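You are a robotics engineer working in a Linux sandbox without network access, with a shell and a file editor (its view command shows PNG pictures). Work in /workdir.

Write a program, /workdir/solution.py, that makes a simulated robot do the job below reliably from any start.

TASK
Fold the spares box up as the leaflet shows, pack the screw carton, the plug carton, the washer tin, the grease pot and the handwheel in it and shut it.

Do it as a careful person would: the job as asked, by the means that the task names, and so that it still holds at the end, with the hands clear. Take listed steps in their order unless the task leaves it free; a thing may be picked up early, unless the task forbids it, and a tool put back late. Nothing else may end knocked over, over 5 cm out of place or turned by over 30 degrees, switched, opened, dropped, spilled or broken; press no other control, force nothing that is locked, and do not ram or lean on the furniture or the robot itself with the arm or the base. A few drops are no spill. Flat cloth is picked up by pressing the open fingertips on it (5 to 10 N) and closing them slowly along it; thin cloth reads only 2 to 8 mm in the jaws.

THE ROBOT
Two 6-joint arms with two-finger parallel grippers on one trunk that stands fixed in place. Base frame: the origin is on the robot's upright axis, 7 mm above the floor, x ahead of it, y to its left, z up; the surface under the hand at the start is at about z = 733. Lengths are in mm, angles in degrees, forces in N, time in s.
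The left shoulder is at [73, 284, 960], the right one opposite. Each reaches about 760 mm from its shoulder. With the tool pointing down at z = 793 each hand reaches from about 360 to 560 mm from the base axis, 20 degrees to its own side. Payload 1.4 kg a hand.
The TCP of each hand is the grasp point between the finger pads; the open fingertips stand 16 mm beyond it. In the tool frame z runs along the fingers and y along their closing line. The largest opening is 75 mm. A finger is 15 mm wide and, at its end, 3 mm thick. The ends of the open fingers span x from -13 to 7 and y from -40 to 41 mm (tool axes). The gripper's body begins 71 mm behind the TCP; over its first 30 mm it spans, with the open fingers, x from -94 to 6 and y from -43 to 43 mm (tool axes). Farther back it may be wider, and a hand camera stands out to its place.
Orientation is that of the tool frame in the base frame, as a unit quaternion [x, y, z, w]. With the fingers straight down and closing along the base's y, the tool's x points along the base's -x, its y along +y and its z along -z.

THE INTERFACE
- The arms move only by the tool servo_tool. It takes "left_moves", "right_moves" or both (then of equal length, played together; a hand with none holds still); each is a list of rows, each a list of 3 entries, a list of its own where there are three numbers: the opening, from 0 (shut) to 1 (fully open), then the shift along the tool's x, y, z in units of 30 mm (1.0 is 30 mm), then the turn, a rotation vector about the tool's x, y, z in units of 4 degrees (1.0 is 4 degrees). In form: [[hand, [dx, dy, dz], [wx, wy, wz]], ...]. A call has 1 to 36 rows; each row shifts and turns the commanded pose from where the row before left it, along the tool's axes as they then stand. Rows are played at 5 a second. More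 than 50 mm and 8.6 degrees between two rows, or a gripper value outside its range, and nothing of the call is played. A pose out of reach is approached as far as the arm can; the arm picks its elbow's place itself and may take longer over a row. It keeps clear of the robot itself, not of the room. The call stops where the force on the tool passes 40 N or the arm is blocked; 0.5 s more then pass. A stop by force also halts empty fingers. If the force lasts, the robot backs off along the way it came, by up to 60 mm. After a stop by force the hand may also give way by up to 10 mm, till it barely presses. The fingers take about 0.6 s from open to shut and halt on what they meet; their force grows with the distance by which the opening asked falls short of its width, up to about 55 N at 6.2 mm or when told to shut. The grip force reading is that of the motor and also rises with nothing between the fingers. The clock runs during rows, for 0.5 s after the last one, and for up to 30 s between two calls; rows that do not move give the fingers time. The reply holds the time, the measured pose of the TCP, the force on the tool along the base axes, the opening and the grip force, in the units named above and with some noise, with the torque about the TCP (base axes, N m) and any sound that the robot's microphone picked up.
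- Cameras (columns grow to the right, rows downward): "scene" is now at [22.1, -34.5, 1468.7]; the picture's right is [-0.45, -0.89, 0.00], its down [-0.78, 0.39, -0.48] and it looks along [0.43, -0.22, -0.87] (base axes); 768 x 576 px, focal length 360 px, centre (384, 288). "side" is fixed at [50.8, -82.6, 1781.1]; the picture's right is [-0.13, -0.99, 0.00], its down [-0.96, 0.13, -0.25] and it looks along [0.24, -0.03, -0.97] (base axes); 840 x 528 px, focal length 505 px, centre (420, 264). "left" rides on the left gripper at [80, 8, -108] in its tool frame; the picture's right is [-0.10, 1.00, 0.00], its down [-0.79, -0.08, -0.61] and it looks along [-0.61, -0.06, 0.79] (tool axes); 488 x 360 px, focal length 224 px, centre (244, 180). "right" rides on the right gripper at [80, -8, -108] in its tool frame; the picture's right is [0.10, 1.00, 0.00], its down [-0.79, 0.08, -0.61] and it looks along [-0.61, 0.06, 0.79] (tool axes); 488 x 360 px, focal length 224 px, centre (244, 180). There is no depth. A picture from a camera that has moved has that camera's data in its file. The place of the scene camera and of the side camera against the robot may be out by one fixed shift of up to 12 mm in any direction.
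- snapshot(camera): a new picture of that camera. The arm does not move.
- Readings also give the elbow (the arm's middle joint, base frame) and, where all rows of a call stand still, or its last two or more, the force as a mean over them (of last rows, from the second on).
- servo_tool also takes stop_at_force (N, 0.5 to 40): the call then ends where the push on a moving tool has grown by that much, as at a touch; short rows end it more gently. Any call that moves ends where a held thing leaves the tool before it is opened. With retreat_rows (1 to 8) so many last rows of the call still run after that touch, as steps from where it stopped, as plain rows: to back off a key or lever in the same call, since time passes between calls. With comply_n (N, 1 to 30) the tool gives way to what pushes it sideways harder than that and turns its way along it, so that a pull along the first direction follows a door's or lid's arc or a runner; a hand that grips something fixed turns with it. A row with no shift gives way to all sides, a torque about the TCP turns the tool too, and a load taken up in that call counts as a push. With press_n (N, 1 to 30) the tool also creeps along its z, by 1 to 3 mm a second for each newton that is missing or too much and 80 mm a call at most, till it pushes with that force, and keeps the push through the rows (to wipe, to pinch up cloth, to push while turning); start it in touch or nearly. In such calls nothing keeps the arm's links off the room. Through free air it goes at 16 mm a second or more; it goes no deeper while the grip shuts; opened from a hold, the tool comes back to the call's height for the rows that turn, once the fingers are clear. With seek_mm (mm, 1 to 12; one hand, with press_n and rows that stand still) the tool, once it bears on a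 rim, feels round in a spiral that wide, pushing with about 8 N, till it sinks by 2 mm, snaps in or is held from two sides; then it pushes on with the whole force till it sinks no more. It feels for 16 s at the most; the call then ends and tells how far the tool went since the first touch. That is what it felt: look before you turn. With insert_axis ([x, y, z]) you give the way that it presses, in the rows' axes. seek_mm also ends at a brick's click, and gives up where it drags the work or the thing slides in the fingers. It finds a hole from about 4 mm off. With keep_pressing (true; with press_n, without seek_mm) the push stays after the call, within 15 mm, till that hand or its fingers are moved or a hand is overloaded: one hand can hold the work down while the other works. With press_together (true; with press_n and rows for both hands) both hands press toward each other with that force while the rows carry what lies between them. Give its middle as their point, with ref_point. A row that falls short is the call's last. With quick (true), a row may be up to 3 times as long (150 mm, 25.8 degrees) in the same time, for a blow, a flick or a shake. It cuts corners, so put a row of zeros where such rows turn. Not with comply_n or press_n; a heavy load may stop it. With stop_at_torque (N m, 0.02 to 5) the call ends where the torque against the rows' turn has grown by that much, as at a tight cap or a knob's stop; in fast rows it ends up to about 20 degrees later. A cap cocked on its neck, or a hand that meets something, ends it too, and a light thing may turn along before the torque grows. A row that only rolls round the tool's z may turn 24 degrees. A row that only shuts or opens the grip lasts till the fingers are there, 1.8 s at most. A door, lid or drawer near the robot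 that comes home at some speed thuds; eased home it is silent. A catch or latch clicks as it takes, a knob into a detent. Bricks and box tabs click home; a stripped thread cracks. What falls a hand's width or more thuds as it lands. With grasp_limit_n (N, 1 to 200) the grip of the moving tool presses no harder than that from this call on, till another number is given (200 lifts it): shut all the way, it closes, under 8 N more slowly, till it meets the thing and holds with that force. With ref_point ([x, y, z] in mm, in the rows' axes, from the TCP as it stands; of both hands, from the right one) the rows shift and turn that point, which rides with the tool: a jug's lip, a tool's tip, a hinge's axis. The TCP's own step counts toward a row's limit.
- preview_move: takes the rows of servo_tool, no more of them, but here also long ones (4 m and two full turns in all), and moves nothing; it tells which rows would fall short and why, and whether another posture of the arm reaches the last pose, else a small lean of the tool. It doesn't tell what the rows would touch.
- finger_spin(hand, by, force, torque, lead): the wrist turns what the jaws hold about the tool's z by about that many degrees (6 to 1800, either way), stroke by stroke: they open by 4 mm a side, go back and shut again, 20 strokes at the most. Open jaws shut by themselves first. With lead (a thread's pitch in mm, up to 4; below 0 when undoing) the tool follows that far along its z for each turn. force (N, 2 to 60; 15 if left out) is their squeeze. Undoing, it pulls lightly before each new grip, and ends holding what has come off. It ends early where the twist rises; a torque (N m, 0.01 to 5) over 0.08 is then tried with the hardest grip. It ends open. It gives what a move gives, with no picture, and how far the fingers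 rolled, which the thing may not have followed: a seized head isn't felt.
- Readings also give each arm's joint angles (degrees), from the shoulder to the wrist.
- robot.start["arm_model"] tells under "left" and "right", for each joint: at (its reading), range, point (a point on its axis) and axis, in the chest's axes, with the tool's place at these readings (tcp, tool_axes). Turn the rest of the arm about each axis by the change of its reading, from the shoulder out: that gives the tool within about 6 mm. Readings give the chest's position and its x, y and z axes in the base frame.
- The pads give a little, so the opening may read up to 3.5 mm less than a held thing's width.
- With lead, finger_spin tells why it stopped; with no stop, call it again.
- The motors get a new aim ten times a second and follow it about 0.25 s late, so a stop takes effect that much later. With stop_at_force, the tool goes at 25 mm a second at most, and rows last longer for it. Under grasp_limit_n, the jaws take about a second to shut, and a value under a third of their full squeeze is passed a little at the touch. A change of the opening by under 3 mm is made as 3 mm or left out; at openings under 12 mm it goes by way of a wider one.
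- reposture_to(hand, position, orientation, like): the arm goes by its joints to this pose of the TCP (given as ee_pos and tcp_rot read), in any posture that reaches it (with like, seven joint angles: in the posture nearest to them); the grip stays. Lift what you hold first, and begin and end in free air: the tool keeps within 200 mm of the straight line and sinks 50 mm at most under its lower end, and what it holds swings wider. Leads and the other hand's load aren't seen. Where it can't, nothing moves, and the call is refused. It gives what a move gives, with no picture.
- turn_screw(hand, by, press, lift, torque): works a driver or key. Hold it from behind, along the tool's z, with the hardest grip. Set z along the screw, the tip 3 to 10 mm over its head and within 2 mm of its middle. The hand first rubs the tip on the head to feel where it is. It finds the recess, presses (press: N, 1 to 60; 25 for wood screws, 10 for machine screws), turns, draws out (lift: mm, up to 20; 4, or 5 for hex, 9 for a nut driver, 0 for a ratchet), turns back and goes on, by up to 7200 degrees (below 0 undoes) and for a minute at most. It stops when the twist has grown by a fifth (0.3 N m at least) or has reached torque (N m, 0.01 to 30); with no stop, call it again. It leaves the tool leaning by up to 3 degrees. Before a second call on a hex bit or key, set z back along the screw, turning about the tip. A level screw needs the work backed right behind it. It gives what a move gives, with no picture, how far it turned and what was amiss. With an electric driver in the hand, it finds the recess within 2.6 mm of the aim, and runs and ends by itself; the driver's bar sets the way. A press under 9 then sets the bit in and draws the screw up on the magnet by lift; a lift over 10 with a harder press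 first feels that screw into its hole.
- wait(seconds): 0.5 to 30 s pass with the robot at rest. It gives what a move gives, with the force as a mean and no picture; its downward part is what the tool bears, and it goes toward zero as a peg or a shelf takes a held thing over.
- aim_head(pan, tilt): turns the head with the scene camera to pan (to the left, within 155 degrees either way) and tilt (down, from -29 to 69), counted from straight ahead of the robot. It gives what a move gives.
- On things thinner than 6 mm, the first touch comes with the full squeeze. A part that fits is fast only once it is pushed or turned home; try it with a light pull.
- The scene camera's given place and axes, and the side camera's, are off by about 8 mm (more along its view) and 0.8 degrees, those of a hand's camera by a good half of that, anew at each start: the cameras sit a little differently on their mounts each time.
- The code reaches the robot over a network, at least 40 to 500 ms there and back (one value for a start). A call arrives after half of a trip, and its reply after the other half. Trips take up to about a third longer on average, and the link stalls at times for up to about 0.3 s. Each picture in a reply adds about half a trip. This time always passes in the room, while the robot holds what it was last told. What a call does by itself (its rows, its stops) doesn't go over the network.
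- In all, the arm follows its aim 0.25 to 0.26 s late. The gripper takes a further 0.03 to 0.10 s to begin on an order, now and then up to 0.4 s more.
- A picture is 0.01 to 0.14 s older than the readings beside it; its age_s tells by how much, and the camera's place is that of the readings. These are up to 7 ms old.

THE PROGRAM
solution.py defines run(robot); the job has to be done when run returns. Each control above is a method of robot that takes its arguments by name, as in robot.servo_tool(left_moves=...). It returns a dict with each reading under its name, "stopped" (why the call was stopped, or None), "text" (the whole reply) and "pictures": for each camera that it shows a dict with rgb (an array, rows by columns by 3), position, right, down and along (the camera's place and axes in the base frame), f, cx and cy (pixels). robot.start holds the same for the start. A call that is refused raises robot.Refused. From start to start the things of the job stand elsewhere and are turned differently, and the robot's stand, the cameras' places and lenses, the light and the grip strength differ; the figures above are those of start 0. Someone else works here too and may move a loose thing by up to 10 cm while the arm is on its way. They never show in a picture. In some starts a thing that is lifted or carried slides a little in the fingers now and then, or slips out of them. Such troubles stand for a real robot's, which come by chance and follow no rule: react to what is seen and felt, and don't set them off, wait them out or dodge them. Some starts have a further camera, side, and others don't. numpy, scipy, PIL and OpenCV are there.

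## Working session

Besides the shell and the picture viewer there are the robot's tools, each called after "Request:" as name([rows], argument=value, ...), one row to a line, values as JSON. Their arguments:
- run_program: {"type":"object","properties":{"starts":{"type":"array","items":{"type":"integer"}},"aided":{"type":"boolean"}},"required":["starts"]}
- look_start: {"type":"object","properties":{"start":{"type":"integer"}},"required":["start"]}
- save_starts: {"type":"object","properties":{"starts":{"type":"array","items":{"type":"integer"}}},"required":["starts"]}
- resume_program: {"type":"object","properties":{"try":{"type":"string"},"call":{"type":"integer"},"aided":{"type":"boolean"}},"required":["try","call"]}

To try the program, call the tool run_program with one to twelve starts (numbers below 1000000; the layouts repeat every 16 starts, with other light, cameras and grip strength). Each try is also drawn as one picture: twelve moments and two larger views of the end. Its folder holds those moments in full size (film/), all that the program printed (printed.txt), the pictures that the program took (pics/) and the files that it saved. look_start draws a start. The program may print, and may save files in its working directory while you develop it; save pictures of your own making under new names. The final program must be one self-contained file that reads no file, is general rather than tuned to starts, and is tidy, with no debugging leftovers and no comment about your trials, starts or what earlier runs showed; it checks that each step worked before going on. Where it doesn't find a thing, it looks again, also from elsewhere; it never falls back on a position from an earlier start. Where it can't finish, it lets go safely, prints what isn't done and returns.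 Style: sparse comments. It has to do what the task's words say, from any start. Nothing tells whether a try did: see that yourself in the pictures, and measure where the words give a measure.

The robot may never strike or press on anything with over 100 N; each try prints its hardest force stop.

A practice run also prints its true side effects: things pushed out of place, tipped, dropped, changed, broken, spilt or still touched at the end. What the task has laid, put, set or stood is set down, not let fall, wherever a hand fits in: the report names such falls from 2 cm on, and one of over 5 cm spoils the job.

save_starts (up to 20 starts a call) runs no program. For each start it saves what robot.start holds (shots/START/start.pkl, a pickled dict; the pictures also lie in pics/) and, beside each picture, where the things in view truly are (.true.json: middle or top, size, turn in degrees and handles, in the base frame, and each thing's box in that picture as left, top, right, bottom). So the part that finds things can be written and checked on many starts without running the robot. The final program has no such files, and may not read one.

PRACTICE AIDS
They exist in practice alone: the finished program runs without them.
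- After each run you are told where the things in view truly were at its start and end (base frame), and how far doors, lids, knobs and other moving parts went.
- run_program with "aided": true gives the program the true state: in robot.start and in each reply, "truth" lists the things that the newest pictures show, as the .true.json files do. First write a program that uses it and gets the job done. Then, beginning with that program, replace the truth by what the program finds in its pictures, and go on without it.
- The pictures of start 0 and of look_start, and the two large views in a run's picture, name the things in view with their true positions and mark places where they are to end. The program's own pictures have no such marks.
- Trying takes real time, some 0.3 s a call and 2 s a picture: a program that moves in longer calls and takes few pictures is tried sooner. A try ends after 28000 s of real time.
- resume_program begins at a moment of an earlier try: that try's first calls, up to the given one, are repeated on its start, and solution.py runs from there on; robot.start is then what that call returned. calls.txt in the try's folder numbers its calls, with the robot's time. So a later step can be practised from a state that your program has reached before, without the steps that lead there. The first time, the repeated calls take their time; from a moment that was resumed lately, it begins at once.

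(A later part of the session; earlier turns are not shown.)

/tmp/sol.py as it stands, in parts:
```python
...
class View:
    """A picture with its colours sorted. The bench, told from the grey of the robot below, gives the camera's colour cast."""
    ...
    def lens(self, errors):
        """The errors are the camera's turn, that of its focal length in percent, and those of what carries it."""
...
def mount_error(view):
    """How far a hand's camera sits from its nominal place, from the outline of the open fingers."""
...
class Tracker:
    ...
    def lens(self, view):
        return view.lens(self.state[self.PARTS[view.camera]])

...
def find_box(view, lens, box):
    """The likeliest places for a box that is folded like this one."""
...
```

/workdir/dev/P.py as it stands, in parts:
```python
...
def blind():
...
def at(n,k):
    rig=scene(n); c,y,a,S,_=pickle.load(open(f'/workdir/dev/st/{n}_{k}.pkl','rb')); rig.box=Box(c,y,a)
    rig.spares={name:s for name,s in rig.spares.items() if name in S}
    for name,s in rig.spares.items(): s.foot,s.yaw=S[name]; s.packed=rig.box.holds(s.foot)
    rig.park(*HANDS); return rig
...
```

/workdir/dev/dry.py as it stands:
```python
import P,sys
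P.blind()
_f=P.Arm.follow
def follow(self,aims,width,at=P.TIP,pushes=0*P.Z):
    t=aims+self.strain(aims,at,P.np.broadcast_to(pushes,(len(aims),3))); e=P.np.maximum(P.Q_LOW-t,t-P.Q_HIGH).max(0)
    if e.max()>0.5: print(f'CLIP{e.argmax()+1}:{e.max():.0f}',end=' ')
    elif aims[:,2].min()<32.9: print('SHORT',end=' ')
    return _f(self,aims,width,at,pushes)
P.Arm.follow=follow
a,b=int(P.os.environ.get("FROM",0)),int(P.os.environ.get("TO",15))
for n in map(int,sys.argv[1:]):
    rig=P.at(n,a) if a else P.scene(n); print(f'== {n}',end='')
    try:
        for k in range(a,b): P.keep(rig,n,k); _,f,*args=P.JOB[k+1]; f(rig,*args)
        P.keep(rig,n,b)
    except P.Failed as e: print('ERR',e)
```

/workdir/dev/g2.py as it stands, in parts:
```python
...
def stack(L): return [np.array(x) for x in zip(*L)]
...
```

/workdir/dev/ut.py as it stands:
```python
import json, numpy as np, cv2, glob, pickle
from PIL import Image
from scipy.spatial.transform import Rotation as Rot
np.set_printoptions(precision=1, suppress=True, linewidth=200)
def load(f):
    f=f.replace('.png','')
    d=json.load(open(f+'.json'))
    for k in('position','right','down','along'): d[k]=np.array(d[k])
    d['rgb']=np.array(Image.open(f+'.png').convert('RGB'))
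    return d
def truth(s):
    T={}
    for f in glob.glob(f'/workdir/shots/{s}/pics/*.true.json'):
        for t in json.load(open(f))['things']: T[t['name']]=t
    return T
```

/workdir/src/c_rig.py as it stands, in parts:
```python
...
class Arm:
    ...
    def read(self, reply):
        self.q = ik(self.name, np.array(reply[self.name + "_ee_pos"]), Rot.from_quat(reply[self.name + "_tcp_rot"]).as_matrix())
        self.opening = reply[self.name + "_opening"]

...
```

```bash
cd /workdir/src; cat d_see.py
```

```text
# ---------------------------------------------------------------- seeing

BENCH_HEIGHT = 740.0
MOUNTS = {"left": ((79.7, 8.1, -108.1), (-0.4974, -0.5472, 1.6015)), "right": ((80.7, -8.3, -107.3), (-0.5342, -0.4841, 1.4144))}
FINGER_OUTLINE = np.array([(9.8, 19, -48), (6, 7.5, -10.5), (6, 2.7, 16), (6, 0, 16), (-7, 0, 16), (-40, -0.3, -34)])


def rim_samples():
    """Points along the edges of each panel, the way out of the panel there, and whether that edge is a cut one."""
    rows = []
    for index, (_, _, _, flat) in enumerate(PANELS.values()):
        for a, b in zip(flat, np.roll(flat, -1, 0)):
            out = unit(np.cross(b - a, Z))
            out *= np.sign(out @ (a - flat.mean(0)))
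            for point in np.linspace(a, b, 2 * int(np.linalg.norm(b - a) / 7) + 1)[1::2]:
                cut = all(cv2.pointPolygonTest(np.float32(other[3][:, :2]), tuple((point + out)[:2]), False) < 0 for other in PANELS.values())
                rows.append((index, point, out, cut))
    return [np.array(column) for column in zip(*rows)]


RIM_PANEL, RIM_POINT, RIM_OUT, RIM_CUT = rim_samples()
RIM_EDGE = np.cumsum(np.r_[0, (np.diff(RIM_PANEL) != 0) | (np.abs(np.diff(RIM_OUT, axis=0)).max(1) > 0.01)])


def rim(box):
    """The rim's points in the room, with the ways out and the panels' normals."""
    shifts, turns = (np.array(part)[RIM_PANEL] for part in zip(*map(box.pose, PANELS)))
    return shifts + np.einsum("nij,nj->ni", turns, RIM_POINT), np.einsum("nij,nj->ni", turns, RIM_OUT), turns[..., 2]


class Lens:
    def __init__(self, place, axes, f, centre):
        self.place, self.axes, self.f, self.centre = place, axes, f, centre

    def pixels(self, points):
        seen = (points - self.place) @ self.axes
        return np.clip(seen[..., :2] * self.f / np.maximum(seen[..., 2:], 1.0), -2e4, 2e4) + self.centre

    def on_level(self, pixels, z):
        rays = (pixels - self.centre) / self.f @ self.axes.T[:2] + self.axes[:, 2]
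        return self.place + rays * (z - self.place[2]) / np.minimum(rays[..., 2:], -0.05)

    def edges(self, points, alongs, outs):
        """The pixels of points on edges, and the edges' normals in the picture."""
        at = self.pixels(points)
        normals = unit(self.pixels(points + alongs) - at)[:, ::-1] * (-1, 1)
        return at, normals * np.sign(((self.pixels(points + outs) - at) * normals).sum(1))[:, None]


def sample(image, pixels):
    return map_coordinates(image, [pixels[..., 1], pixels[..., 0]], np.float32, order=1)


def across(image, at, normals, offsets):
    return sample(image, at[:, None] + normals[:, None] * np.reshape(offsets, (-1, 1)))


class View:
    """A picture with its colours sorted. The bench, told from the grey of the robot below, gives the camera's colour cast."""

    def __init__(self, camera, picture, cast=None):
        self.camera, self.picture = camera, picture
        self.q, self.mount, self.arms = None, None, []
        self.rgb = cv2.GaussianBlur(np.float32(picture["rgb"]), (0, 0), 0.8)
        r, g, b = np.moveaxis(self.rgb, 2, 0)
        warm, golden = (r - g) / (r + g + 8), (g - b) / (g + b + 8)
        bench = (warm < np.median(warm[-40:, 150:340]) - 0.05) & (golden > -0.02) & (g < 220)
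        if bench.sum() > (500 if cast is None else 5000):
            cast = np.median([warm[bench], golden[bench]], 1) - (-0.095, 0.04)
        self.cast = cast
        self.warm, self.golden = np.subtract([warm, golden], np.reshape((0.02, 0.06) if cast is None else cast, (2, 1, 1)))
        self.ruddy, self.yellow = r - g, r * self.golden
        self.card = (np.abs(self.warm - 0.095) < 0.05) & (np.abs(self.golden - 0.135) < 0.08)
        self.green = (self.warm < -0.045) & (self.golden > -0.04) & (g < 220)
        level = np.median(np.r_[g[self.green | self.card], 90])
        self.pale = (np.abs(self.warm + 0.005) < 0.04) & (g > 1.05 * level)
        self.black = g < 0.75 * level
        self.kind = np.float32(self.card) - (self.green | self.pale)
        self.light = np.log(r + 12)

    def lens(self, errors):
        """The errors are the camera's turn, that of its focal length in percent, and those of what carries it."""
        picture = self.picture
        if self.camera == "scene":
            place = picture["position"] + errors[4:]
            axes = turned(errors[:3]) @ Rot.from_matrix(np.transpose([picture[key] for key in ("right", "down", "along")])).as_matrix()
        else:
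            p, R = Build(self.camera, errors[4:]).pose(self.q)
            place = p + R @ (MOUNTS[self.camera][0] + self.mount)
            axes = R @ turned(errors[:3]) @ Rot.from_rotvec(MOUNTS[self.camera][1]).as_matrix()
        return Lens(place, axes, picture["f"] * (1 + errors[3] / 100), np.array([picture["cx"], picture["cy"]]) - 0.5)

    def cover(self, lens, box):
        mask = np.zeros(self.card.shape, np.uint8)
        for name in PANELS:
            cv2.fillPoly(mask, [np.int32(lens.pixels(box.outline(name)).round())], 1)
        return mask

    def misfit(self, lens, box):
        """The share of bare bench where the box should be."""
        inside = cv2.erode(self.cover(lens, box), np.ones((5, 5))) > 0
        return self.green[inside].sum() / ((self.green | self.card)[inside].sum() + 1)

    def past_arms(self, lens):
        clear = np.pad(np.ones(np.subtract(self.card.shape, 4), np.uint8), 2)
        for centres, radii in self.arms:
            for pixel, depth, radius in zip(lens.pixels(centres), (centres - lens.place) @ lens.axes[:, 2], radii):
                if depth > 1.5 * radius + 10:
                    cv2.circle(clear, tuple(map(int, pixel)), int(lens.f * (radius + 2) / depth), 0, -1)
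        return clear

    def likeness(self, lens, clear, box, names):
        """How well the picture bears out the faces and edges of these panels, and the row of flutes in the cut ones."""
        points, outs, faces = rim(box)
        own = np.isin(RIM_PANEL, [list(PANELS).index(name) for name in names])
        own[own] = ~box.hides(lens.place, points[own] + outs[own])
        points, outs, faces = points[own], outs[own], faces[own]
        alongs, sights = np.cross(outs, faces), unit(lens.place - points)
        facing, at = (outs * sights).sum(1) > 0, lens.pixels(points)
        weight = np.minimum(np.linalg.norm(lens.pixels(points + 7 * alongs) - at, axis=1), 7) * sample(clear, at)
        near = points + np.multiply.outer(np.arange(-1.5, 2) * FLUTE / 4, alongs)
        waves = (sample(self.light, lens.pixels(near)) * np.exp(2j * np.pi / FLUTE * (near * alongs).sum(2))).mean(0)
        signs = [3 * waves / (np.abs(waves) + 0.05) * RIM_CUT[own] * facing]
        for face in (faces, -faces):
            sides = across(self.light, *lens.edges(points + face * CARD / 2, alongs, np.cross(alongs, sights)), (-1, 1))
            signs.append(np.tanh((sides[:, 1] - sides[:, 0]) / 0.3) * (facing | ((face * sights).sum(1) > 0)))
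        by_edge = weight * signs @ (RIM_EDGE[own, None] == np.unique(RIM_EDGE[own]))
        return np.abs(by_edge).sum() + 0.16 * self.kind[(self.cover(lens, box) & clear) > 0].sum()

    def skyline(self, lens, box):
        """Which of the rim's points lie on the box's outline, with their pixels and normals."""
        points, outs, faces = rim(box)
        alongs = np.cross(outs, faces)
        aside = np.cross(alongs, points - lens.place)
        aside *= np.sign((aside * outs).sum(1))[:, None]
        lift = np.sign((aside * faces).sum(1))[:, None] * CARD / 2
        at, normals = lens.edges(points + lift * faces, alongs, unit(aside))
        free = across(self.cover(lens, box), at, normals, (2, 5, 8)).max(1) == 0
        free &= (at > 3).all(1) & (at < 2 * lens.centre - 3).all(1)
        return free, at[free], normals[free]

    def card_edges(self, at, normals, reach):
        """How far along each normal the card ends; nan where it doesn't."""
        offsets = np.arange(-reach - 3, reach + 3.1, 0.5)
        kind, ruddy = (across(image, at, normals, offsets) for image in (self.kind, self.ruddy))
        drop = ruddy[:, 4:-8] - ruddy[:, 8:-4]
        score = drop * (kind[:, :-12] > 0.5) * (kind[:, 12:] < -0.5) * (1 - 0.5 * np.abs(offsets[6:-6]) / reach)
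        rows, k = np.arange(len(at)), score[:, 1:-1].argmax(1) + 1
        before, peak, after = drop[rows, k - 1], drop[rows, k], drop[rows, k + 1]
        found = (score[rows, k] > 3) & (peak >= np.maximum(before, after))
        return np.where(found, offsets[k + 6] + 0.25 * (before - after) / np.minimum(before - 2 * peak + after, -1e-6), np.nan)


def mount_error(view):
    """How far a hand's camera sits from its nominal place, from the outline of the open fingers."""
    corners = FINGER_OUTLINE + Y * OPEN / 2
    points, alongs = [], []
    for side, (a, b, count) in product((1, -1), zip(corners, corners[1:], (12, 8, 3, 3, 12))):
        points += list(np.linspace(a, b, count + 2)[1:-1] * (1, side, 1))
        alongs += [unit(b - a) * (side, 1, side)] * count
    points, picture = np.array(points), view.picture
    place, turn = MOUNTS[view.camera]
    lens = Lens(place, Rot.from_rotvec(turn).as_matrix(), picture["f"], np.array([picture["cx"], picture["cy"]]) - 0.5)
    normals = unit(lens.pixels(points + alongs) - lens.pixels(points))[:, ::-1] * (-1, 1)
    slopes = np.gradient(view.rgb[..., :2].max(2))[::-1]

    def contrast(pixels):
        return sum(sample(slope, pixels) * normals[:, k] for k, slope in enumerate(slopes))

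    shifts = np.array(list(product(np.arange(-16.5, 17, 1.5), repeat=3)))
    shift = shifts[np.tanh(contrast(lens.pixels(points - shifts[:, None])) / 4).mean(1).argmax()]
    for reach in (4, 2.5, 2):
        tried = lens.pixels(points - shift) + np.multiply.outer(np.arange(-reach, reach + 0.1, 0.25), normals)
        edges = tried[contrast(tried).argmax(0), np.arange(len(points))]
        shift = least_squares(lambda s: ((lens.pixels(points - s) - edges) * normals).sum(1), shift, loss="soft_l1", f_scale=0.4).x
    return shift


class Tracker:
    """A Kalman filter over the box's place and angles and the errors of the cameras and arms."""

    PARTS = {"place": np.r_[0:4], "angles": np.r_[4:19], "scene": np.r_[19:26], "left": np.r_[26:50], "right": np.r_[50:74]}
    PLAY = np.array([0.1, 0.15, 0.2, 0.4, 0.3, 0.3])
    HAND = np.r_[0.5, 0.5, 0.5, 1, 0.6, 1.5, 1.5, 5, 1.5, 5, PLAY, 12, 6, 6, 0.8, 0.8, 2, 2, 2]

    def __init__(self):
        self.state = np.zeros(74)
        self.spread = np.diag(np.r_[0, 0, 8, 0, 0, np.full(14, 0.4), 0.6, 0.6, 0.6, 1, 6, 6, 8, self.HAND, self.HAND] ** 2)
        self.postures = dict.fromkeys(HANDS, 0.0)

    @staticmethod
    def box_of(state):
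        return Box(state[:3], state[3], zip(PANELS, state[4:19]))

    @property
    def box(self):
        return self.box_of(self.state)

    @box.setter
    def box(self, box):
        self.state[:19] = [*box.centre, box.yaw, *box.angles.values()]

    def lens(self, view):
        return view.lens(self.state[self.PARTS[view.camera]])

    def build(self, hand):
        return Build(hand, self.state[self.PARTS[hand][4:]])

    def doubt(self, shift=0.0, turn=0.0, angles=()):
        more = np.r_[shift, shift, 0, turn, [dict(angles).get(name, 0) for name in PANELS]]
        self.spread[:19, :19] += np.diag(more ** 2)

    def loosen(self, hand, q):
        """What is known of the joints' play fades as the arm moves."""
        kept = np.exp(-np.linalg.norm(q - self.postures[hand]) / 60)
        play = self.PARTS[hand][10:16]
        self.state[play] *= kept
        self.spread[play] *= kept
        self.spread[:, play] *= kept
        self.spread[play, play] += (1 - kept ** 2) * self.PLAY ** 2
        self.postures[hand] = q

    def update(self, view):
        """Fits the box's outline to a picture. Returns how many points of it agree."""
        def outline(state):
            return view.lens(state[self.PARTS[view.camera]]).pixels(rim(self.box_of(state))[0])

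        if view.camera in HANDS:
            self.loosen(view.camera, view.q)
        state, first = self.state, outline(self.state)
        slopes = np.zeros((*first.shape, len(state)))
        for k in np.r_[0:19, self.PARTS[view.camera]]:
            slopes[..., k] = (outline(state + 0.05 * np.eye(len(state))[k]) - first) / 0.05
        for reach in (45, 30, 20, 13, 8, 5, 3, 2):
            lens, box = view.lens(state[self.PARTS[view.camera]]), self.box_of(state)
            free, at, normals = view.skyline(lens, box)
            J = np.einsum("ni,nik->nk", normals, slopes[free])
            unsure = 3 * np.sqrt(np.einsum("nk,nk->n", J @ self.spread, J)) + 4
            if reach > 1.5 * unsure.max(initial=4):
                continue
            off = view.card_edges(at, normals, reach)
            misfit = off + J @ (state - self.state)
            found = np.abs(misfit) < 1.5 * unsure
            J, misfit, left = J[found], misfit[found], off[found]
            for _ in range(6):
                noise = (0.5 + reach / 8) ** 2 * (1 + (4 * left / reach) ** 2) ** (1 if reach > 5 else 2)
                gain = np.linalg.solve(J @ self.spread @ J.T + np.diag(noise), J @ self.spread).T
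                left = misfit - J @ gain @ misfit
            state = self.state + gain @ misfit
        agreeing = int((np.abs(left) < 0.8).sum())
        if agreeing < max(10, 0.6 * len(left)):
            return 0
        self.state, self.spread = state, self.spread - gain @ J @ self.spread
        self.spread = (self.spread + self.spread.T) / 2
        return agreeing


class TopView:
    """A picture redrawn from above, as if all of it lay at one height."""

    def __init__(self, view, lens, middle, size, step, yaw=0.0):
        ticks = np.arange(-size / 2, size / 2 + step / 2, step)
        self.view, self.step = view, step
        self.points = middle + ticks[:, None, None] * heading(yaw + 90) + ticks[:, None] * heading(yaw)
        self.pixels = np.float32(lens.pixels(self.points))

    def of(self, image):
        return cv2.remap(np.float32(image), self.pixels, None, cv2.INTER_LINEAR)

    def stencil(self, polygons, reach):
        n = int(reach / self.step)
        fine = np.zeros((8 * n + 4,) * 2, np.float32)
        for polygon in polygons:
            cv2.fillPoly(fine, [np.int32(polygon[:, :2] * 4 / self.step + 4 * n + 2)], 1)
        return cv2.resize(fine, (2 * n + 1,) * 2, interpolation=cv2.INTER_AREA)

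    def best(self, scores):
        k = np.unravel_index(scores.argmax(), scores.shape)
        return scores[k], self.points[k]


def slid(image, stencil):
    return cv2.filter2D(image, -1, stencil, borderType=cv2.BORDER_CONSTANT)


def find_box(view, lens, box):
    """The likeliest places for a box that is folded like this one."""
    plan = TopView(view, lens, np.array([400, 0, box.centre[2]]), 1300, 4)
    card, other = plan.of(view.card), plan.of(view.kind < 0)
    found = []
    for yaw in range(-180, 180, 3):
        outlines = (lens.pixels(box.moved(box.centre, yaw).outline(name)) for name in PANELS)
< truncated lines 295-314 >
...np.broadcast_arrays(high[0] - np.arange(100.0, 145)[:, None], np.arange(low[1], high[1]), z), -1)
    bare, pale, card = (sample(np.float32(mask), lens.pixels(strip @ axes.T)) for mask in (view.green, view.pale, view.card))
    paper = np.convolve((pale + card - 3 * bare)[:9].mean(0), np.ones(420), "valid")
    edge = np.argmax(paper - np.arange(len(paper)) / 5)
    foot = strip[0, edge] - X * np.clip(pale[:, edge + 20:edge + 70].sum(0).mean(), 15, 35)
    return [block(0 * Z, axes, low - 40 * Z, high + 300 * Y)], [
        block(0 * Z, axes, (high[0], -2e3, 0), (2e3, 2e3, 2e3)), block(0 * Z, axes, (-500, low[1], 0), (2e3, -2e3, 2e3)),
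        block(axes @ foot, axes @ rot(Y, 22.2), 0 * Z, (50, 435, 319))]


class Spare:
    """A thing to be packed. It shows its colour down to some depth below its top."""

    hub = None

    def __init__(self, size, depth=0, colour=None):
        self.size, self.depth, self.colour = np.array(size, float), depth, colour
        self.round = size[0] == size[1]
        self.radius = np.linalg.norm(self.outline(0)[0])
        self.foot, self.yaw, self.packed, self.tries = None, 0.0, False, 0

    def place(self, box, moved):
        """Its foot and yaw once the box has been moved."""
        return (box.carried(self.foot, moved), self.yaw + moved.yaw - box.yaw) if self.packed else (self.foot, self.yaw)

    def block(self, foot, yaw):
        half = self.size * (0.45 if self.round else 0.5)
        return block(foot, rot(Z, yaw), half * (-1, -1, 0), (*half[:2], self.size[2]))

    def outline(self, yaw):
        if self.round:
            return np.array([heading(deg) for deg in range(0, 360, 20)]) * self.size[0] / 2
        return np.array([(-1, -1, 0), (1, -1, 0), (1, 1, 0), (-1, 1, 0)]) * self.size / 2 @ rot(Z, yaw).T

    def scores(self, plan, lens, top, turn):
        """For each yaw, how well it fits at each point of the plan."""
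        own = cv2.morphologyEx(plan.of(self.colour(plan.view)), cv2.MORPH_CLOSE, np.ones((9 // plan.step | 1,) * 2))
        for yaw in (0,) if self.round else range(0, 180, turn):
            lower = lens.on_level(lens.pixels(top + self.outline(yaw) - self.depth * Z), top[2]) - top
            shape = plan.stencil([cv2.convexHull(np.float32([*self.outline(yaw), *lower])[:, :2].copy())[:, 0]], 70)
            ring = cv2.dilate(shape, np.ones((12 // plan.step + 1,) * 2)) - shape
            yield slid(own, shape / shape.sum() - ring / (ring.sum() + 1)), yaw

    def find(self, view, lens, near, size, walls=()):
        """Looks for it on a square round a point of what it stands on. Returns its foot and yaw, or None."""
        top, clear = near + self.size[2] * Z, view.past_arms(lens) | (view.camera in HANDS)
        for size, step, turn in ((size, 2, 15), (24, 1, 2)):
            plan = TopView(view, lens, top, size + 110, step)
            open_ground = plan.of(clear) * (np.abs(plan.points - top).max(2) < size / 2) * (block_gaps(plan.points, 10, walls) > 0)
            score, top, yaw = max(((*plan.best(open_ground * scores), yaw) for scores, yaw in self.scores(plan, lens, top, turn)),
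                                  key=lambda each: each[0])
        return (top - self.size[2] * Z, yaw) if score > 0.45 else None


class Handwheel(Spare):
    """It is known by the brass bush in its black hub, and held by that hub, given by its width and the height of its foot."""

    hub = (22, 12)

    def scores(self, plan, lens, top, turn):
        brass, radii = plan.of(plan.view.yellow), np.hypot(*np.mgrid[-12:13:plan.step, -12:13:plan.step])
        bush = slid(brass, (radii < 8) / (radii < 8).sum())
        around = cv2.dilate(cv2.GaussianBlur(np.abs(brass), (0, 0), 1 / plan.step), np.uint8(np.abs(radii - 12) < 0.6 * plan.step))
        black = plan.of(plan.view.black)
        yield (bush - around) / (np.abs(bush) + 4) * np.minimum(4 * slid(black, (radii > 9) / (radii > 9).sum()), 2), 0


def spares():
    return {
        "screw carton": Spare((68, 44, 22), 22, lambda view: view.golden < -0.1),
        "plug carton": Spare((54, 40, 22), 22, lambda view: (view.golden > 0.3) & (view.yellow > 14) & (view.warm < 0.25)),
        "washer tin": Spare((46, 46, 20), 0, lambda view: view.pale),
        "grease pot": Spare((40, 40, 24), 8, lambda view: view.warm > 0.25),
        "handwheel": Handwheel((46, 46, 24)),
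    }


def best_of(fits):
    return max(fits, key=lambda fit: fit[1])


class Eyes:
    """Keeps the rig's knowledge of the box, the spares and its own arms up to date."""

    def __init__(self, rig):
        self.rig, self.tracker = rig, Tracker()
        self.casts, self.mounts, self.rng = {}, {hand: [] for hand in HANDS}, np.random.default_rng(0)

    def view(self, camera):
        arms, reply = self.rig.arms, self.rig.robot.wait(seconds=0.5)
        view = View(camera, self.rig.robot.snapshot(camera=camera)["pictures"][camera], self.casts.get(camera))
        self.casts[camera] = view.cast
        for arm in arms.values():
            arm.read(reply)
            centres, radii = arm.build.balls(arm.q[None], arm.opening)
            view.arms.append((centres[0], radii))
        if camera in HANDS:
            mounts = self.mounts[camera]
            if len(mounts) < 7 and arms[camera].opening > OPEN - 1:
                mounts.append(mount_error(view))
            view.q, view.mount = arms[camera].posture(), np.median(mounts, 0)
        return view

    def fitted(self, views, box, *doubts):
        """What the tracker would make of these pictures, starting from this box, and how many points then agree."""
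        tracker = deepcopy(self.tracker)
        tracker.box = box
        tracker.doubt(*doubts)
        return tracker, sum(map(tracker.update, views))

    def believe(self, tracker, agreeing):
        self.tracker = tracker
        self.rig.relocate(tracker.box)
        for hand, arm in self.rig.arms.items():
            arm.build = tracker.build(hand)
        return agreeing

    def locate(self, view, box):
        return best_of(self.fitted([view], each, 12, 2) for each in [box] + find_box(view, self.tracker.lens(view), box))

    def confirm(self):
        view = self.view("scene")
        if view.misfit(self.tracker.lens(view), self.rig.box) > 0.04:
            raise Failed("the box has moved")

    def track(self, hands=(), shift=3, turn=1):
        """Finds the box again, which has most likely moved no further than this. Returns how far it has."""
        box, views = self.rig.box, [self.view(camera) for camera in ("scene", *hands)]
        tracker, agreeing = self.fitted(views, box, shift, turn)
        if not agreeing or views[0].misfit(tracker.lens(views[0]), tracker.box) > 0.04:
            log('LOST', agreeing, round(views[0].misfit(tracker.lens(views[0]), tracker.box), 3))
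            tracker, agreeing = self.fitted(views, self.locate(views[0], box)[0].box, 12, 3)
        if not agreeing:
            raise Failed("the box is not to be seen")
        self.believe(tracker, agreeing)
        return box.distance(tracker.box)

    def gauge(self, shapes, views=()):
        """Finds out which of these sets of angles the box has. Returns whether all the pictures bear that out."""
        views, names = views or [self.view(camera) for camera in ("scene", *HANDS)], list(shapes[0])

        def fit(box, doubt=20):
            return self.fitted(views, box, 8, 3, {name: doubt if name in names else 1 for name in list(PANELS)[1:]})

        fits, others = [fit(self.rig.box)], [self.rig.box.folded(shape) for shape in ({}, *shapes[::len(shapes) // 6])]
        if best_of(fits)[1] < 40:
            fits += map(fit, others)
            log('GLOST', [fit[1] for fit in fits])
        if best_of(fits)[1] < 40:
            fits += [fit(self.locate(views[0], other)[0].box) for other in others]
            log([fit[1] for fit in fits[-len(others):]])
        tracker = best_of(fits)[0]
        box, lenses, moving = tracker.box, [tracker.lens(view) for view in views], borne_by(names)
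        clears = [view.past_arms(lens) for view, lens in zip(views, lenses)]

        @cache
        def score(angles):
            shape = box.folded(dict(zip(names, angles)))
            return sum(view.likeness(lens, clear, shape, moving) for view, lens, clear in zip(views, lenses, clears))

        best = [tuple(shape[name] for name in names) for shape in (*shapes, box.angles)]
        for step in (2, 1, 1):
            best = [near for angles in sorted(set(best), key=score)[-5:] for near in product(*((a - step, a, a + step) for a in angles))]
        box = self.rig.box.moved(box.centre, box.yaw).folded(dict(zip(names, max(best, key=score))))
        agreeing = self.believe(*fit(box, 1.5))
        log_gauge(self, names, views, box)
        misfits = [view.misfit(self.tracker.lens(view), self.rig.box) for view in views]
        log(*[] if agreeing > 30 and misfits[0] < 0.025 and max(misfits) < 0.1 else ['UNSURE', agreeing, np.round(misfits, 3) * 100])
        return agreeing > 30 and misfits[0] < 0.025 and max(misfits) < 0.1 and self.rig.inland(box.centre) > 0

    def inspect(self, shapes):
        """Gauges from three sides: with the arms out of the way, and then with each hand in turn."""
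        rig = self.rig
        for _ in range(3):
            rig.park(*HANDS)
            views = [self.view("scene")]
            if "back wall" in shapes[0]:
                self.gauge(shapes, views)
            target = np.mean([rig.box.outline(name).mean(0) for name in shapes[0]], 0)
            for hand in HANDS:
                sights = unit(target - [self.tracker.lens(view).place for view in views])
                for option in sorted(self.lookouts([hand], [target]), key=lambda option: max(sights @ unit(target - option.steps[0].p)))[:3]:
                    with suppress(Failed):
                        rig.travel(hand, option.steps[0])
                        views.append(self.view(hand))
                        break
                rig.park(hand)
            if self.gauge(shapes, views):
                return
        raise Failed("the box is not to be seen")

    def survey(self):
        rig, blank = self.rig, Box((400, 0, BENCH_HEIGHT), 0)
        for pan, tilt in ((-5, 62), (15, 66), (-25, 55)):
            rig.robot.aim_head(pan=pan, tilt=tilt)
            view = self.view("scene")
            rig.bench, rig.walls = find_room(view, self.tracker.lens(view), BENCH_HEIGHT)
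            rig.park(*HANDS)
            tracker, agreeing = self.locate(self.view("scene"), blank)
            if agreeing > 60:
                break
        else:
            raise Failed("the flat box is not to be seen")
        self.believe(tracker, agreeing)
        self.look_round()
        for hand in HANDS:
            self.calibrate(hand)
        self.look_round()
        for name in spares().keys() - rig.spares.keys():
            self.search(name)

    def look_round(self):
        rig, view = self.rig, self.view("scene")
        self.believe(*self.fitted([view], rig.box))
        rig.bench, rig.walls = find_room(view, self.tracker.lens(view), rig.box.centre[2])
        for name in spares():
            self.spot(name, view)

    def count(self, names):
        """Finds these spares again; one that isn't seen anywhere is taken to be hidden where it was."""
        self.rig.park(*HANDS)
        view = self.glance("scene")
        for name in names:
            with suppress(Failed):
                if not self.spot(name, view, 260):
                    self.search(name)

    def glance(self, camera):
        view = self.view(camera)
        self.believe(*self.fitted([view], self.rig.box, 1, 0.4))
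        return view

    def spot(self, name, view, size=None):
        """Looks for a spare on a square round its last place, or on all of the bench."""
        rig = self.rig
        spare, z, lens = rig.spares.get(name) or spares()[name], rig.box.centre[2], self.tracker.lens(view)
        found = spare.find(view, lens, spare.foot if size else np.array([480, -80, z]), size or 760, rig.walls)
        if found:
            foot, spare.yaw = found
            if size and view.camera in HANDS and np.linalg.norm(foot - spare.foot) < 30:
                # A flat view tells little about the distance.
                sight = unit(foot - lens.place)
                ahead = unit(sight * (1, 1, 0))
                foot = foot - ahead * (ahead @ (foot - spare.foot)) * np.interp(-sight[2], (0.62, 0.78), (0.9, 0))
            spare.packed, rig.spares[name] = rig.box.holds(foot), spare
            spare.foot = np.array([*foot[:2], z + CARD * spare.packed])
            log_spot(self, name, view)
        return bool(found)

    def search(self, name):
        rig = self.rig
        rig.park(*HANDS)
        last = [rig.spares[name].foot] if name in rig.spares else []
        if self.spot(name, self.glance("scene")):
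            return
        for target in 2 * last + [rig.box.at(x, y, 0) for x, y in ((0, -300), (0, 0), (150, -450), (-100, -450), (180, -150), (-150, -150))]:
            for option in self.lookouts(HANDS, [target], 60)[:1]:
                with suppress(Failed):
                    rig.travel(option.hand, option.steps[0])
                    found = self.spot(name, self.glance(option.hand)) or self.spot(name, self.glance("scene"))
                    rig.park(option.hand)
                    if found:
                        return
        raise Failed(f"the {name} is not to be seen")

    def lookouts(self, hands, targets, count=150):
        """Free postures from which a hand's camera sees one of these points."""
        rig, rng, options = self.rig, self.rng, []
        for hand, target, _ in product(hands, targets, range(count)):
            R = leaning(*rng.uniform(0, (360, 360, 38)))
            sight = R @ (-0.45, 0, 0.89)
            if sight[2] < -0.65:
                options.append(Option(hand, [Step(target - sight * rng.uniform(230, 330), R, OPEN, np.array(MOUNTS[hand][0]))]))
        return [option for option in rig.rate(options)
                if option.merit > -10 and rig.berth(option.balls) > 45 and rig.apart(option.hand, option.balls) > 12]

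    def calibrate(self, hand):
        rig, arm = self.rig, self.rig.arms[hand]
        targets = [rig.box.at(x, y, 0) for x, y in ((-90, -120), (90, -120), (100, 100), (0, -100))]
        goals = arm.postures([option.steps[0] for option in self.lookouts([hand], targets)])
        visited, good = [], 0
        while good < 6:
            if len(visited) >= min(len(goals), 14):
                raise Failed(f"the {hand} camera does not find the box")
            novelty = np.linalg.norm(goals[:, None] - visited, axis=2).min(1) if visited else -np.abs(goals - goals.mean(0)).sum(1)
            visited.append(goals[novelty.argmax()])
            with suppress(Failed):
                rig.go(hand, visited[-1], OPEN)
                good += self.believe(*self.fitted([self.view(hand)], rig.box)) > 25
        rig.park(hand)
        arm.doubt = 0.0
```

```bash
cd /workdir/dev; cat dall.sh; cat P.py | head -80; ls
```

```text
cd /workdir/dev; export OMP_NUM_THREADS=1 OPENBLAS_NUM_THREADS=1
echo "$@" | tr ' ' '\n' | xargs -P2 -I{} sh -c 'python3 dry.py {} > /tmp/dry{}.txt 2>&1'
for n in "$@"; do sed -E 's/peak[0-9]+,-?[0-9]N //g; s/\([-0-9, ]+\) //g; s/slid . 0 0 //g; s/slid . 0 /hop/g; s/7[45]\.[0-9] //g; s/#[0-9]+ //; s/^[0-9]+s //; s/place [-0-9inf]+->[-0-9]+ />/; s/plan(-[0-9]+) (.) +[-0-9,]* /\1\2 /g; s/FAILED the hands cannot get at the box//; s/(screw|plug|washer|grease) //g; s/\[.*\]//' /tmp/dry$n.txt | tr '\n' ' ' | cut -c1-520; echo; done
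import sys,pickle,time,os
sys.dont_write_bytecode=True
for _f in ('a_kin','b_box','c_rig','d_see','e_plan','f_fold','g_pack','h_lid','i_run','x_practice'): exec(compile(open(f'/workdir/src/{_f}.py').read(),f'/workdir/src/{_f}.py','exec'))
from ut import truth
class Fake:
    class Refused(Exception): pass
    def __init__(s,n):
        s.start=pickle.load(open(f'/workdir/shots/{n}/start.pkl','rb')); s.r={k:v for k,v in s.start.items() if k!='arm_model'}; s.r['text']=''; s.rows=0
    def put(s,h,q): p,R=frames(h,q)[2:]; s.r[h+'_ee_pos']=p;s.r[h+'_tcp_rot']=Rot.from_matrix(R).as_quat()
    def servo_tool(s,**k):
        s.rows+=len(k.get('left_moves') or k['right_moves'])+3
        for h in HANDS: s.put(h,s.rig.arms[h].aim); s.r[h+'_opening']=s.rig.arms[h].width or 9
        return s.r
    def __getattr__(s,n): return lambda **k:s.r
def scene(n):
    """rig for a layout, in the true frame"""
    R=Fake(n); R.rig=rig=Rig(Spy(R)); T=truth(n); b=T['spares box']; z=b['foot_top_z'][0]; rig.box=Box([*b['centre'][:2],z],b['yaw'])
    v=View('scene',R.start['pictures']['scene']); rig.bench,rig.walls=find_room(v,v.lens(np.zeros(7)),z)
    m,A,h=rig.walls[2]; B=rig.bench[0][1]
    u=(np.array(T['leaflet']['centre'])@B)[1] if 'leaflet' in T else (rig.bench[0][0]@B)[1]-rig.bench[0][2][1]+570
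    rig.walls[2]=(m+B[:,1]*(u-m@B[:,1]),A,h)
    for a in rig.arms.values(): a.doubt=0
    for k,s in spares().items():
        if k in T: s.foot,s.yaw=np.r_[T[k]['centre'][:2],z],T[k]['yaw']; rig.spares[k]=s
    rig.B=B; rig.byaw=bearing(B[:,0]); rig.wall=(rig.bench[0][0]@B)[0]+rig.bench[0][2][0]
    return rig
def blind():
    global FLEX,LOUD,save,deliver,log_end
    FLEX=FLEX*0; LOUD=True; save=lambda rig,tag:log(tag); log_end=lambda *a:0
    Eyes.confirm=Eyes.track=Eyes.gauge=Eyes.count=lambda *a,**k:0
    Eyes.inspect=lambda e,s:e.rig.park(*HANDS)
    def deliver(rig,name,goals):
        sp=rig.spares[name]
        for i in range(5):
            t=transfers(rig,name,goals)
            if t: sp.foot=sp.foot+t[0].steps[2].p-t[0].way.p; sp.yaw+=bearing((t[0].steps[2].R@t[0].way.R.T)[:,0]); sp.packed=rig.box.holds(sp.foot); sp.tries=0; log(round(float(t[0].merit))); return
            d=draws(rig,name); log('draw')
            if not d: break
            sp.foot=sp.foot+d[0].steps[2].p-d[0].way.p
        raise Failed('CANNOT MOVE')
def load(f):
    """rig from a saved state, on the fake robot"""
    import base64,zlib,glob
    global FIRST_CALL
    r,n=f.split('/'); f=glob.glob(f'/workdir/runs/{r}*/{n}.pkl')[0]; FIRST_CALL=int(n)
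    R=Fake(0); R.rig=rig=begin(R,base64.b85encode(zlib.compress(open(f,'rb').read())))
    for h in HANDS: R.put(h,rig.arms[h].q)
    return rig
def keep(rig,n,k): pickle.dump((rig.box.centre,rig.box.yaw,rig.box.angles,{a:(s.foot,s.yaw) for a,s in rig.spares.items()},0),open(f'/workdir/dev/st/{n}_{k}.pkl','wb'))
def at(n,k):
    rig=scene(n); c,y,a,S,_=pickle.load(open(f'/workdir/dev/st/{n}_{k}.pkl','rb')); rig.box=Box(c,y,a)
    rig.spares={name:s for name,s in rig.spares.items() if name in S}
    for name,s in rig.spares.items(): s.foot,s.yaw=S[name]; s.packed=rig.box.holds(s.foot)
    rig.park(*HANDS); return rig
def plot(rigs,out='/workdir/v/a.png',k=0.55):
    ims=[]
    for rig in rigs:
        im=np.full((int(750*k),int(1000*k),3),255,np.uint8); px=lambda p:np.int32(np.c_[(450-p[:,1])*k,(850-p[:,0])*k])
        for m,A,h in rig.bench+rig.walls[2:]+TRUNK: cv2.polylines(im,[px(m+(np.array([(-1,-1,-1),(1,-1,-1),(1,1,-1),(-1,1,-1)])*h)@A.T)],True,(0,128,0))
        for n in PANELS: cv2.polylines(im,[px(rig.box.outline(n))],True,(0,90,160))
        for n,s in rig.spares.items(): cv2.polylines(im,[px(s.foot+s.outline(s.yaw))],True,(200,0,0)); cv2.putText(im,n[0],tuple(map(int,px(s.foot[None])[0]+(-4,4))),0,0.4,(0,0,0))
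        ims.append(im)
    ims+=[ims[0]*0]*(-len(ims)%min(3,len(ims))); cv2.imwrite(out,np.vstack([np.hstack(ims[i:i+3]) for i in range(0,len(ims),3)]))
P.py
S.py
c12.txt
cal_fit.pkl
d1.py
d2.py
dall.sh
draw.py
dry.py
e1.py
e_lift.py
g1.py
g2.py
g3.py
gd.py
gf.py
gg.py
gl.py
gs.py
gt.py
guard.pkl
guard2.pkl
gz.py
hs.pkl
hs.py
hw.py
kin.py
lf.py
lf2.py
lg.sh
lib0.py
lim.py
lq.sh
ls.py
lw.sh
mem.txt
mont.py
ov.py
pic.py
rebuild.py
rep.py
rig0.py
show.sh
shuttest.sh
st
st0
st2.py
t1.py
t10.py
t2.py
t3.py
t4.py
t5.py
t6.py
t7.py
t8.py
t8b.py
t9.py
u1.pkl
u1.py
u2.py
u3.py
u4.py
ut.py
v1.py
v2.py
v3.py
v4.py
vis0.py
w1.py
```

```bash
cd /workdir/dev; cat dry.py; cat mem.txt | tail -5; cat > mem.py <<'E'
import tracemalloc,resource,sys
exec(open('P.py').read())
blind(); LOUD=False
peaks={}; stack=[]
def watch(name,f):
    def g(*a,**k):
        cur,pk=tracemalloc.get_traced_memory()
        if stack: stack[-1][1]=max(stack[-1][1],pk)
        tracemalloc.reset_peak(); stack.append([cur,cur])
        try: return f(*a,**k)
        finally:
            c,p=stack.pop(); p=max(p,tracemalloc.get_traced_memory()[1]); peaks[name]=max(peaks.get(name,0),p-c)
            if stack: stack[-1][1]=max(stack[-1][1],p)
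    return g
for n in ('clearance','arm_gaps','presses','effort','arrange','transfers','draws','find_room','clear_way','haul','leeway','mount_error','find_box'): globals()[n]=watch(n,globals()[n])
for n in ('rate','pair','route'): setattr(Rig,n,watch(n,getattr(Rig,n)))
print('base',resource.getrusage(0).ru_maxrss//1024)
tracemalloc.start()
n,k=map(int,sys.argv[1:3])
rig=at(n,k)
v=View('left',rig.robot.start['pictures']['left']); mount_error(v)
v=View('scene',rig.robot.start['pictures']['scene']); find_box(v,v.lens(np.zeros(7)),rig.box)
exec(sys.argv[3])
print({a:round(b/1e6) for a,b in peaks.items()},'rss',resource.getrusage(0).ru_maxrss//1024)
E
cat ../src/i_run.py ../src/g_pack.py
```

```text
import P,sys
P.blind()
_f=P.Arm.follow
def follow(self,aims,width,at=P.TIP,pushes=0*P.Z):
    t=aims+self.strain(aims,at,P.np.broadcast_to(pushes,(len(aims),3))); e=P.np.maximum(P.Q_LOW-t,t-P.Q_HIGH).max(0)
    if e.max()>0.5: print(f'CLIP{e.argmax()+1}:{e.max():.0f}',end=' ')
    elif aims[:,2].min()<32.9: print('SHORT',end=' ')
    return _f(self,aims,width,at,pushes)
P.Arm.follow=follow
a,b=int(P.os.environ.get("FROM",0)),int(P.os.environ.get("TO",15))
for n in map(int,sys.argv[1:]):
    rig=P.at(n,a) if a else P.scene(n); print(f'== {n}',end='')
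    try:
        for k in range(a,b): P.keep(rig,n,k); _,f,*args=P.JOB[k+1]; f(rig,*args)
        P.keep(rig,n,b)
    except P.Failed as e: print('ERR',e)
268 496 91
303 496 95
338 496 101
346 496 102
358 496 105


# ---------------------------------------------------------------- the job

JOB = [
    ("find the things", lambda rig: rig.eyes.survey()),
    ("fold the sides up", fold_sides),
    *((f"turn the {ear} in", fold, turn_in, 80, ear) for ear in EARS),
    ("raise the front wall", fold, raise_front, 40, "wall top", "inner wall"),
    ("lock the front wall", fold, lock_front, 165, "wall top", "inner wall"),
    ("check the back ears", check_ears),
    ("pack the spares", pack_all),
    ("fold the lid flap", fold, turn_up, 58, "lid flap"),
    *((f"fold the {wing}", fold, turn_up, 85, wing) for wing in WINGS),
    ("crease the lid", fold, hoist, 5, "lid"),
    ("raise the back wall", fold, hoist, 24, "back wall", "lid"),
    ("shut the lid", fold, shut_lid, 177, "back wall", "lid"),
]


def run(robot):
    rig = Rig(robot)
    for done, (_, step, *details) in enumerate(JOB):
        try:
            step(rig, *details)
        except Exception as failure:
            print(f"Stopped: {failure}. Still to do:", "; ".join(what for what, *_ in JOB[done:]))
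            rig.let_go()
            return
    print("The box is folded, packed and shut.")


# ---------------------------------------------------------------- packing

CARTON_SLOTS = [(-41, -28), (41, -28)]
ROUND_SLOTS = [(-55, 38), (0, 58), (55, 38)]


def grasps(rig, name, pitches):
    """The ways to set the open fingers round a spare, each with the yaw and the width that it then has in them."""
    spare, options = rig.spares[name], []
    ways = product(range(0, 360, 15), (0,)) if spare.round else product(range(0, 360, 90), (-12, 0, 12))
    for (side, skew), pitch in product(ways, pitches):
        width, height = spare.hub if spare.hub and pitch < 35 else (np.roll(spare.size[:2], side // 90)[1], 0)
        if width + abs(skew) * 0.6 < 68:
            p, R, steep = spare.foot + height * Z, leaning(spare.yaw + side + skew) @ rot(Y, -pitch), max(pitch - 31, 0)
            down = Step(p, R, min(1.35 * width + 11 + abs(skew) / 2, OPEN), lowest(R), speed=45)
            over = down.but(p=p + 60 * Z - R[:, 2] * (16 + steep * np.array([6, 6, 1])), R=R @ rot(Y, steep))
            options += [Option(hand, [over, down], (pitch / 18) ** 2 + abs(skew) / 2 + width / 3, (spare.yaw + skew, width)) for hand in HANDS]
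    return rig.rate(options, ("bench", "walls", "base", name))


def transfers(rig, name, goals):
    """The ways to lift a spare to one of these places, the best first."""
    spare, options = rig.spares[name], []
    pitches = (-12, 0, 12, 22, 31) if stretch(np.array(goals)).max() < 570 else (0, 16, 31, 38, 45)
    for grasp, turn in product(grasps(rig, name, pitches)[:90], range(0, 360, 30)):
        (over, down), (yaw, width) = grasp.steps, grasp.way
        R = rot(Z, rig.box.yaw + turn - yaw)
        turned_steps = [step.but(p=R @ (step.p - spare.foot), R=R @ step.R) for step in grasp.steps]
        cost = (0 if spare.round else 10 * abs(heading(turn)[1])) - grasp.merit
        for rank, goal in enumerate(goals):
            options.append(Option(grasp.hand, [over, *(step.shifted(goal, width=width + 14) for step in turned_steps)], cost + rank / 2, down))
    return [option for option in rig.rate(options, ("bench", "base", name)) if option.merit > -65]


def stretch(p):
    return np.hypot(p[..., 0] - 60, np.abs(p[..., 1]) - 300)


def touches(rig, name):
    """The ways to set the shut fingertips on top of a spare. Their edges on the camera's side have too little grip."""
    spare, options = rig.spares[name], []
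    for yaw, toward, lean in product(range(0, 360, 20), range(-72, 73, 12), range(15, 81, 5)):
        R = leaning(yaw, toward, lean)
        if R[2, 0] > -0.25:
            down = Step(spare.foot + spare.size[2] * Z, R, 0, lowest(R), speed=30)
            options += [Option(hand, [down.shifted(50 * Z), down], lean / 8) for hand in HANDS]
    return rig.rate(options, ("bench", "walls", "base", name))


def draws(rig, name):
    """The ways to slide a spare nearer to the robot and away from what is round it, the best first."""
    spare, things = rig.spares[name], rig.walls + rig.things(rig.box, ("bench", "base", name))
    goals = np.array([spare.foot + far * heading(way) for far in (40, 80, 120) for way in range(0, 360, 15)])
    gaps = block_gaps(np.linspace(spare.foot, goals, 9) + 10 * Z, spare.radius, things)
    clear = (gaps.min(0) >= np.minimum(gaps[0], 10)) & (rig.inland(goals) > 70)
    costs = np.maximum(stretch(goals), 450) / 4 - block_gaps(goals, 90, rig.walls) / 4 - np.minimum(gaps[-1], 40) / 2
    options = []
    for touch, k in product(touches(rig, name)[:40], np.flatnonzero(clear)):
        shift = goals[k] - spare.foot
        # Pressed behind its middle, it doesn't tip forward.
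        over, down = (step.shifted(-unit(shift) * (3 if spare.hub else 7)) for step in touch.steps)
        steps = [over, over.shifted(shift), *(down.shifted(share * shift) for share in np.linspace(1, 0, 5))]
        options.append(Option(touch.hand, steps, costs[k] - touch.merit, down))
    return rig.rate(options, ("bench", "walls", "base", name))


def draw(rig, plan):
    (_, above, there), down = plan.steps[:3], plan.way
    push = 2.5 * unit(there.p - down.p) - 5 * Z
    rig.move(plan.hand, [down.shifted(8 * Z), down.but(push=-5 * Z, speed=18, hold=2), down.but(push=push), there.but(push=push, hold=1), there, above])
    return True


def carry(rig, plan):
    """Returns whether the spare stayed in the fingers all the way. If the arm is stopped, the spare is put back."""
    arm, (over, above, there), down = rig.arms[plan.hand], plan.steps, plan.way
    rig.move(arm.name, [down.shifted(8 * Z), down.but(speed=18)])
    down = down.but(push=np.clip(0.15 * (down.p - arm.reached(down)), -2, 2) - 2 * Z)
    rig.move(arm.name, [down, down.but(width=0, hold=7)], 30 if down.width < 50 else 14)
    log_grasp(rig, arm, down)
    clear = over
    try:
        for leg in [over], [above.but(speed=110)], [there.shifted(8 * Z), there.but(push=-1.5 * Z, speed=18, hold=1)]:
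            if arm.opening > 10:
                rig.move(arm.name, [step.but(width=0) for step in leg])
                clear = over if leg[0] is over else above
    except Failed:
        rig.move(arm.name, [step.but(width=0) for step in (clear, over, down)])
        raise
    held, (p, R) = arm.opening > 10, arm.pose(arm.aim, down.at)
    rig.move(arm.name, [clear.but(p=p, R=R, hold=4), clear])
    return held


def deliver(rig, name, goals):
    """Gets a spare to one of these places, sliding it nearer first if it can't be lifted from where it is."""
    eyes, spare, seen_by = rig.eyes, rig.spares[name], None
    for _ in range(18):
        lifts, before = transfers(rig, name, goals), spare.foot
        plan = max(lifts or draws(rig, name), key=lambda option: option.merit + 12 * (option.hand == seen_by), default=None)
        if not plan:
            break
        rig.make_way(plan.hand, plan.steps)
        rig.travel(plan.hand, plan.steps[0])
        if not seen_by:
            if not eyes.spot(name, eyes.glance(plan.hand), 260) or np.linalg.norm(spare.foot - before) > 25:
                log('unseen')
                eyes.search(name)
            seen_by = np.linalg.norm(spare.foot - before) < 25 and plan.hand
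            log(f'look{plan.hand[0]}', round(np.linalg.norm(spare.foot - before)))
            continue
        eyes.confirm()
        seen_by, held = None, (carry if lifts else draw)(rig, plan)
        spare.foot = spare.foot + held * (plan.steps[2].p - plan.way.p)
        if not (held and eyes.spot(name, eyes.glance(plan.hand), 60)):
            log('unseen')
            eyes.search(name)
        log('held' if held else 'LOST', 'lift' if lifts else 'draw', np.linalg.norm(goals - spare.foot, axis=1).min().round())
        if held and np.linalg.norm(goals - spare.foot, axis=1).min() < 11:
            spare.tries = 0
            return
        if not held or np.linalg.norm(spare.foot - before) < 20:
            rig.mishaps.append((plan.hand, rig.arms[plan.hand].postures([plan.way])[0]))
    raise Failed(f"the {name} could not be moved")


def clear_way(rig, goal):
    """Sets the spares that would be in the way of the box aside, toward the bench's end."""
    poses = np.linspace([*rig.box.centre, rig.box.yaw], [*goal.centre, goal.yaw], 11)
    spots = np.array([(x, y, goal.centre[2]) for x, y in product(range(250, 740, 14), range(-700, 200, 14))])
    spots = spots[(rig.inland(spots) > 55) & (stretch(spots) < 650) & (block_gaps(spots, 65, rig.walls) > 0)]
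    for name, spare in rig.loose().items():
        if leeway(rig.box, poses[1:], spare.foot).min() < spare.radius + 8 and spare.tries < 2:
            gaps = np.minimum(leeway(rig.box, poses[:, None], spots).min(0) - spare.radius - 18,
                              block_gaps(spots, spare.radius + 8, rig.things(rig.box, ("bench", name))))
            costs = spots @ rig.bench[0][1][:, 1] / 8 + np.maximum(stretch(spots), 560) / 6 - np.minimum(gaps, 25)
            free = []
            for k in np.argsort(costs):
                if gaps[k] > 0 and all(np.linalg.norm(spots[k] - other) > 25 for other in free):
                    free.append(spots[k])
            log('aside', name, len(free))
            spare.tries += 1
            if not free:
                raise Failed(f"there is no room for the {name}")
            deliver(rig, name, free[:24])


def vacancies(rig, name):
    """The free slots for a spare in the box or, if others have strayed onto them, any free spots there."""
    spare, others = rig.spares[name], rig.things(rig.box, (*ALL_CARD, name))
    for spots, radius in ((ROUND_SLOTS if spare.round else CARTON_SLOTS, 20), (product(range(-50, 51, 20), repeat=2), spare.radius)):
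        spots = np.array([rig.box.at(*spot, CARD) for spot in spots])
        free = block_gaps(spots + 10 * Z, radius, others) > 0
        if free.any():
            return spots[free]
    raise Failed(f"there is no room for the {name}")


def pack_all(rig):
    def ways(box):
        turns = [box.axes @ leaning(yaw) @ rot(Y, -pitch) for yaw, pitch in product((0, 180), (0, 15))]
        steps = [[Step(box.at(*slot, 15), R, 50) for slot in CARTON_SLOTS + ROUND_SLOTS] for R in turns]
        return [([Option(hand, own, 10) for own in steps], (*ALL_CARD, *rig.spares))]

    hand = HANDS[int(sum(spare.foot[1] for spare in rig.spares.values()) < 0)]
    log_start(rig, 'pack')
    for _ in range(14):
        name, spare = min(rig.loose().items(), key=lambda item: (item[1].tries, stretch(item[1].foot)))
        log('|', name)
        try:
            arrange(rig, ways)
            spare.tries += 1
            deliver(rig, name, vacancies(rig, name))
        except Failed as failure:
            log('FAILED', failure)
            print(f"The {name} is not packed yet: {failure}")
            rig.let_go()
            rig.eyes.track()
            rig.eyes.count(rig.spares)
        if not rig.loose():
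            rig.eyes.count(rig.spares)
        if not rig.loose():
            return
    raise Failed("these could not be packed: " + ", ".join(rig.loose()))
```

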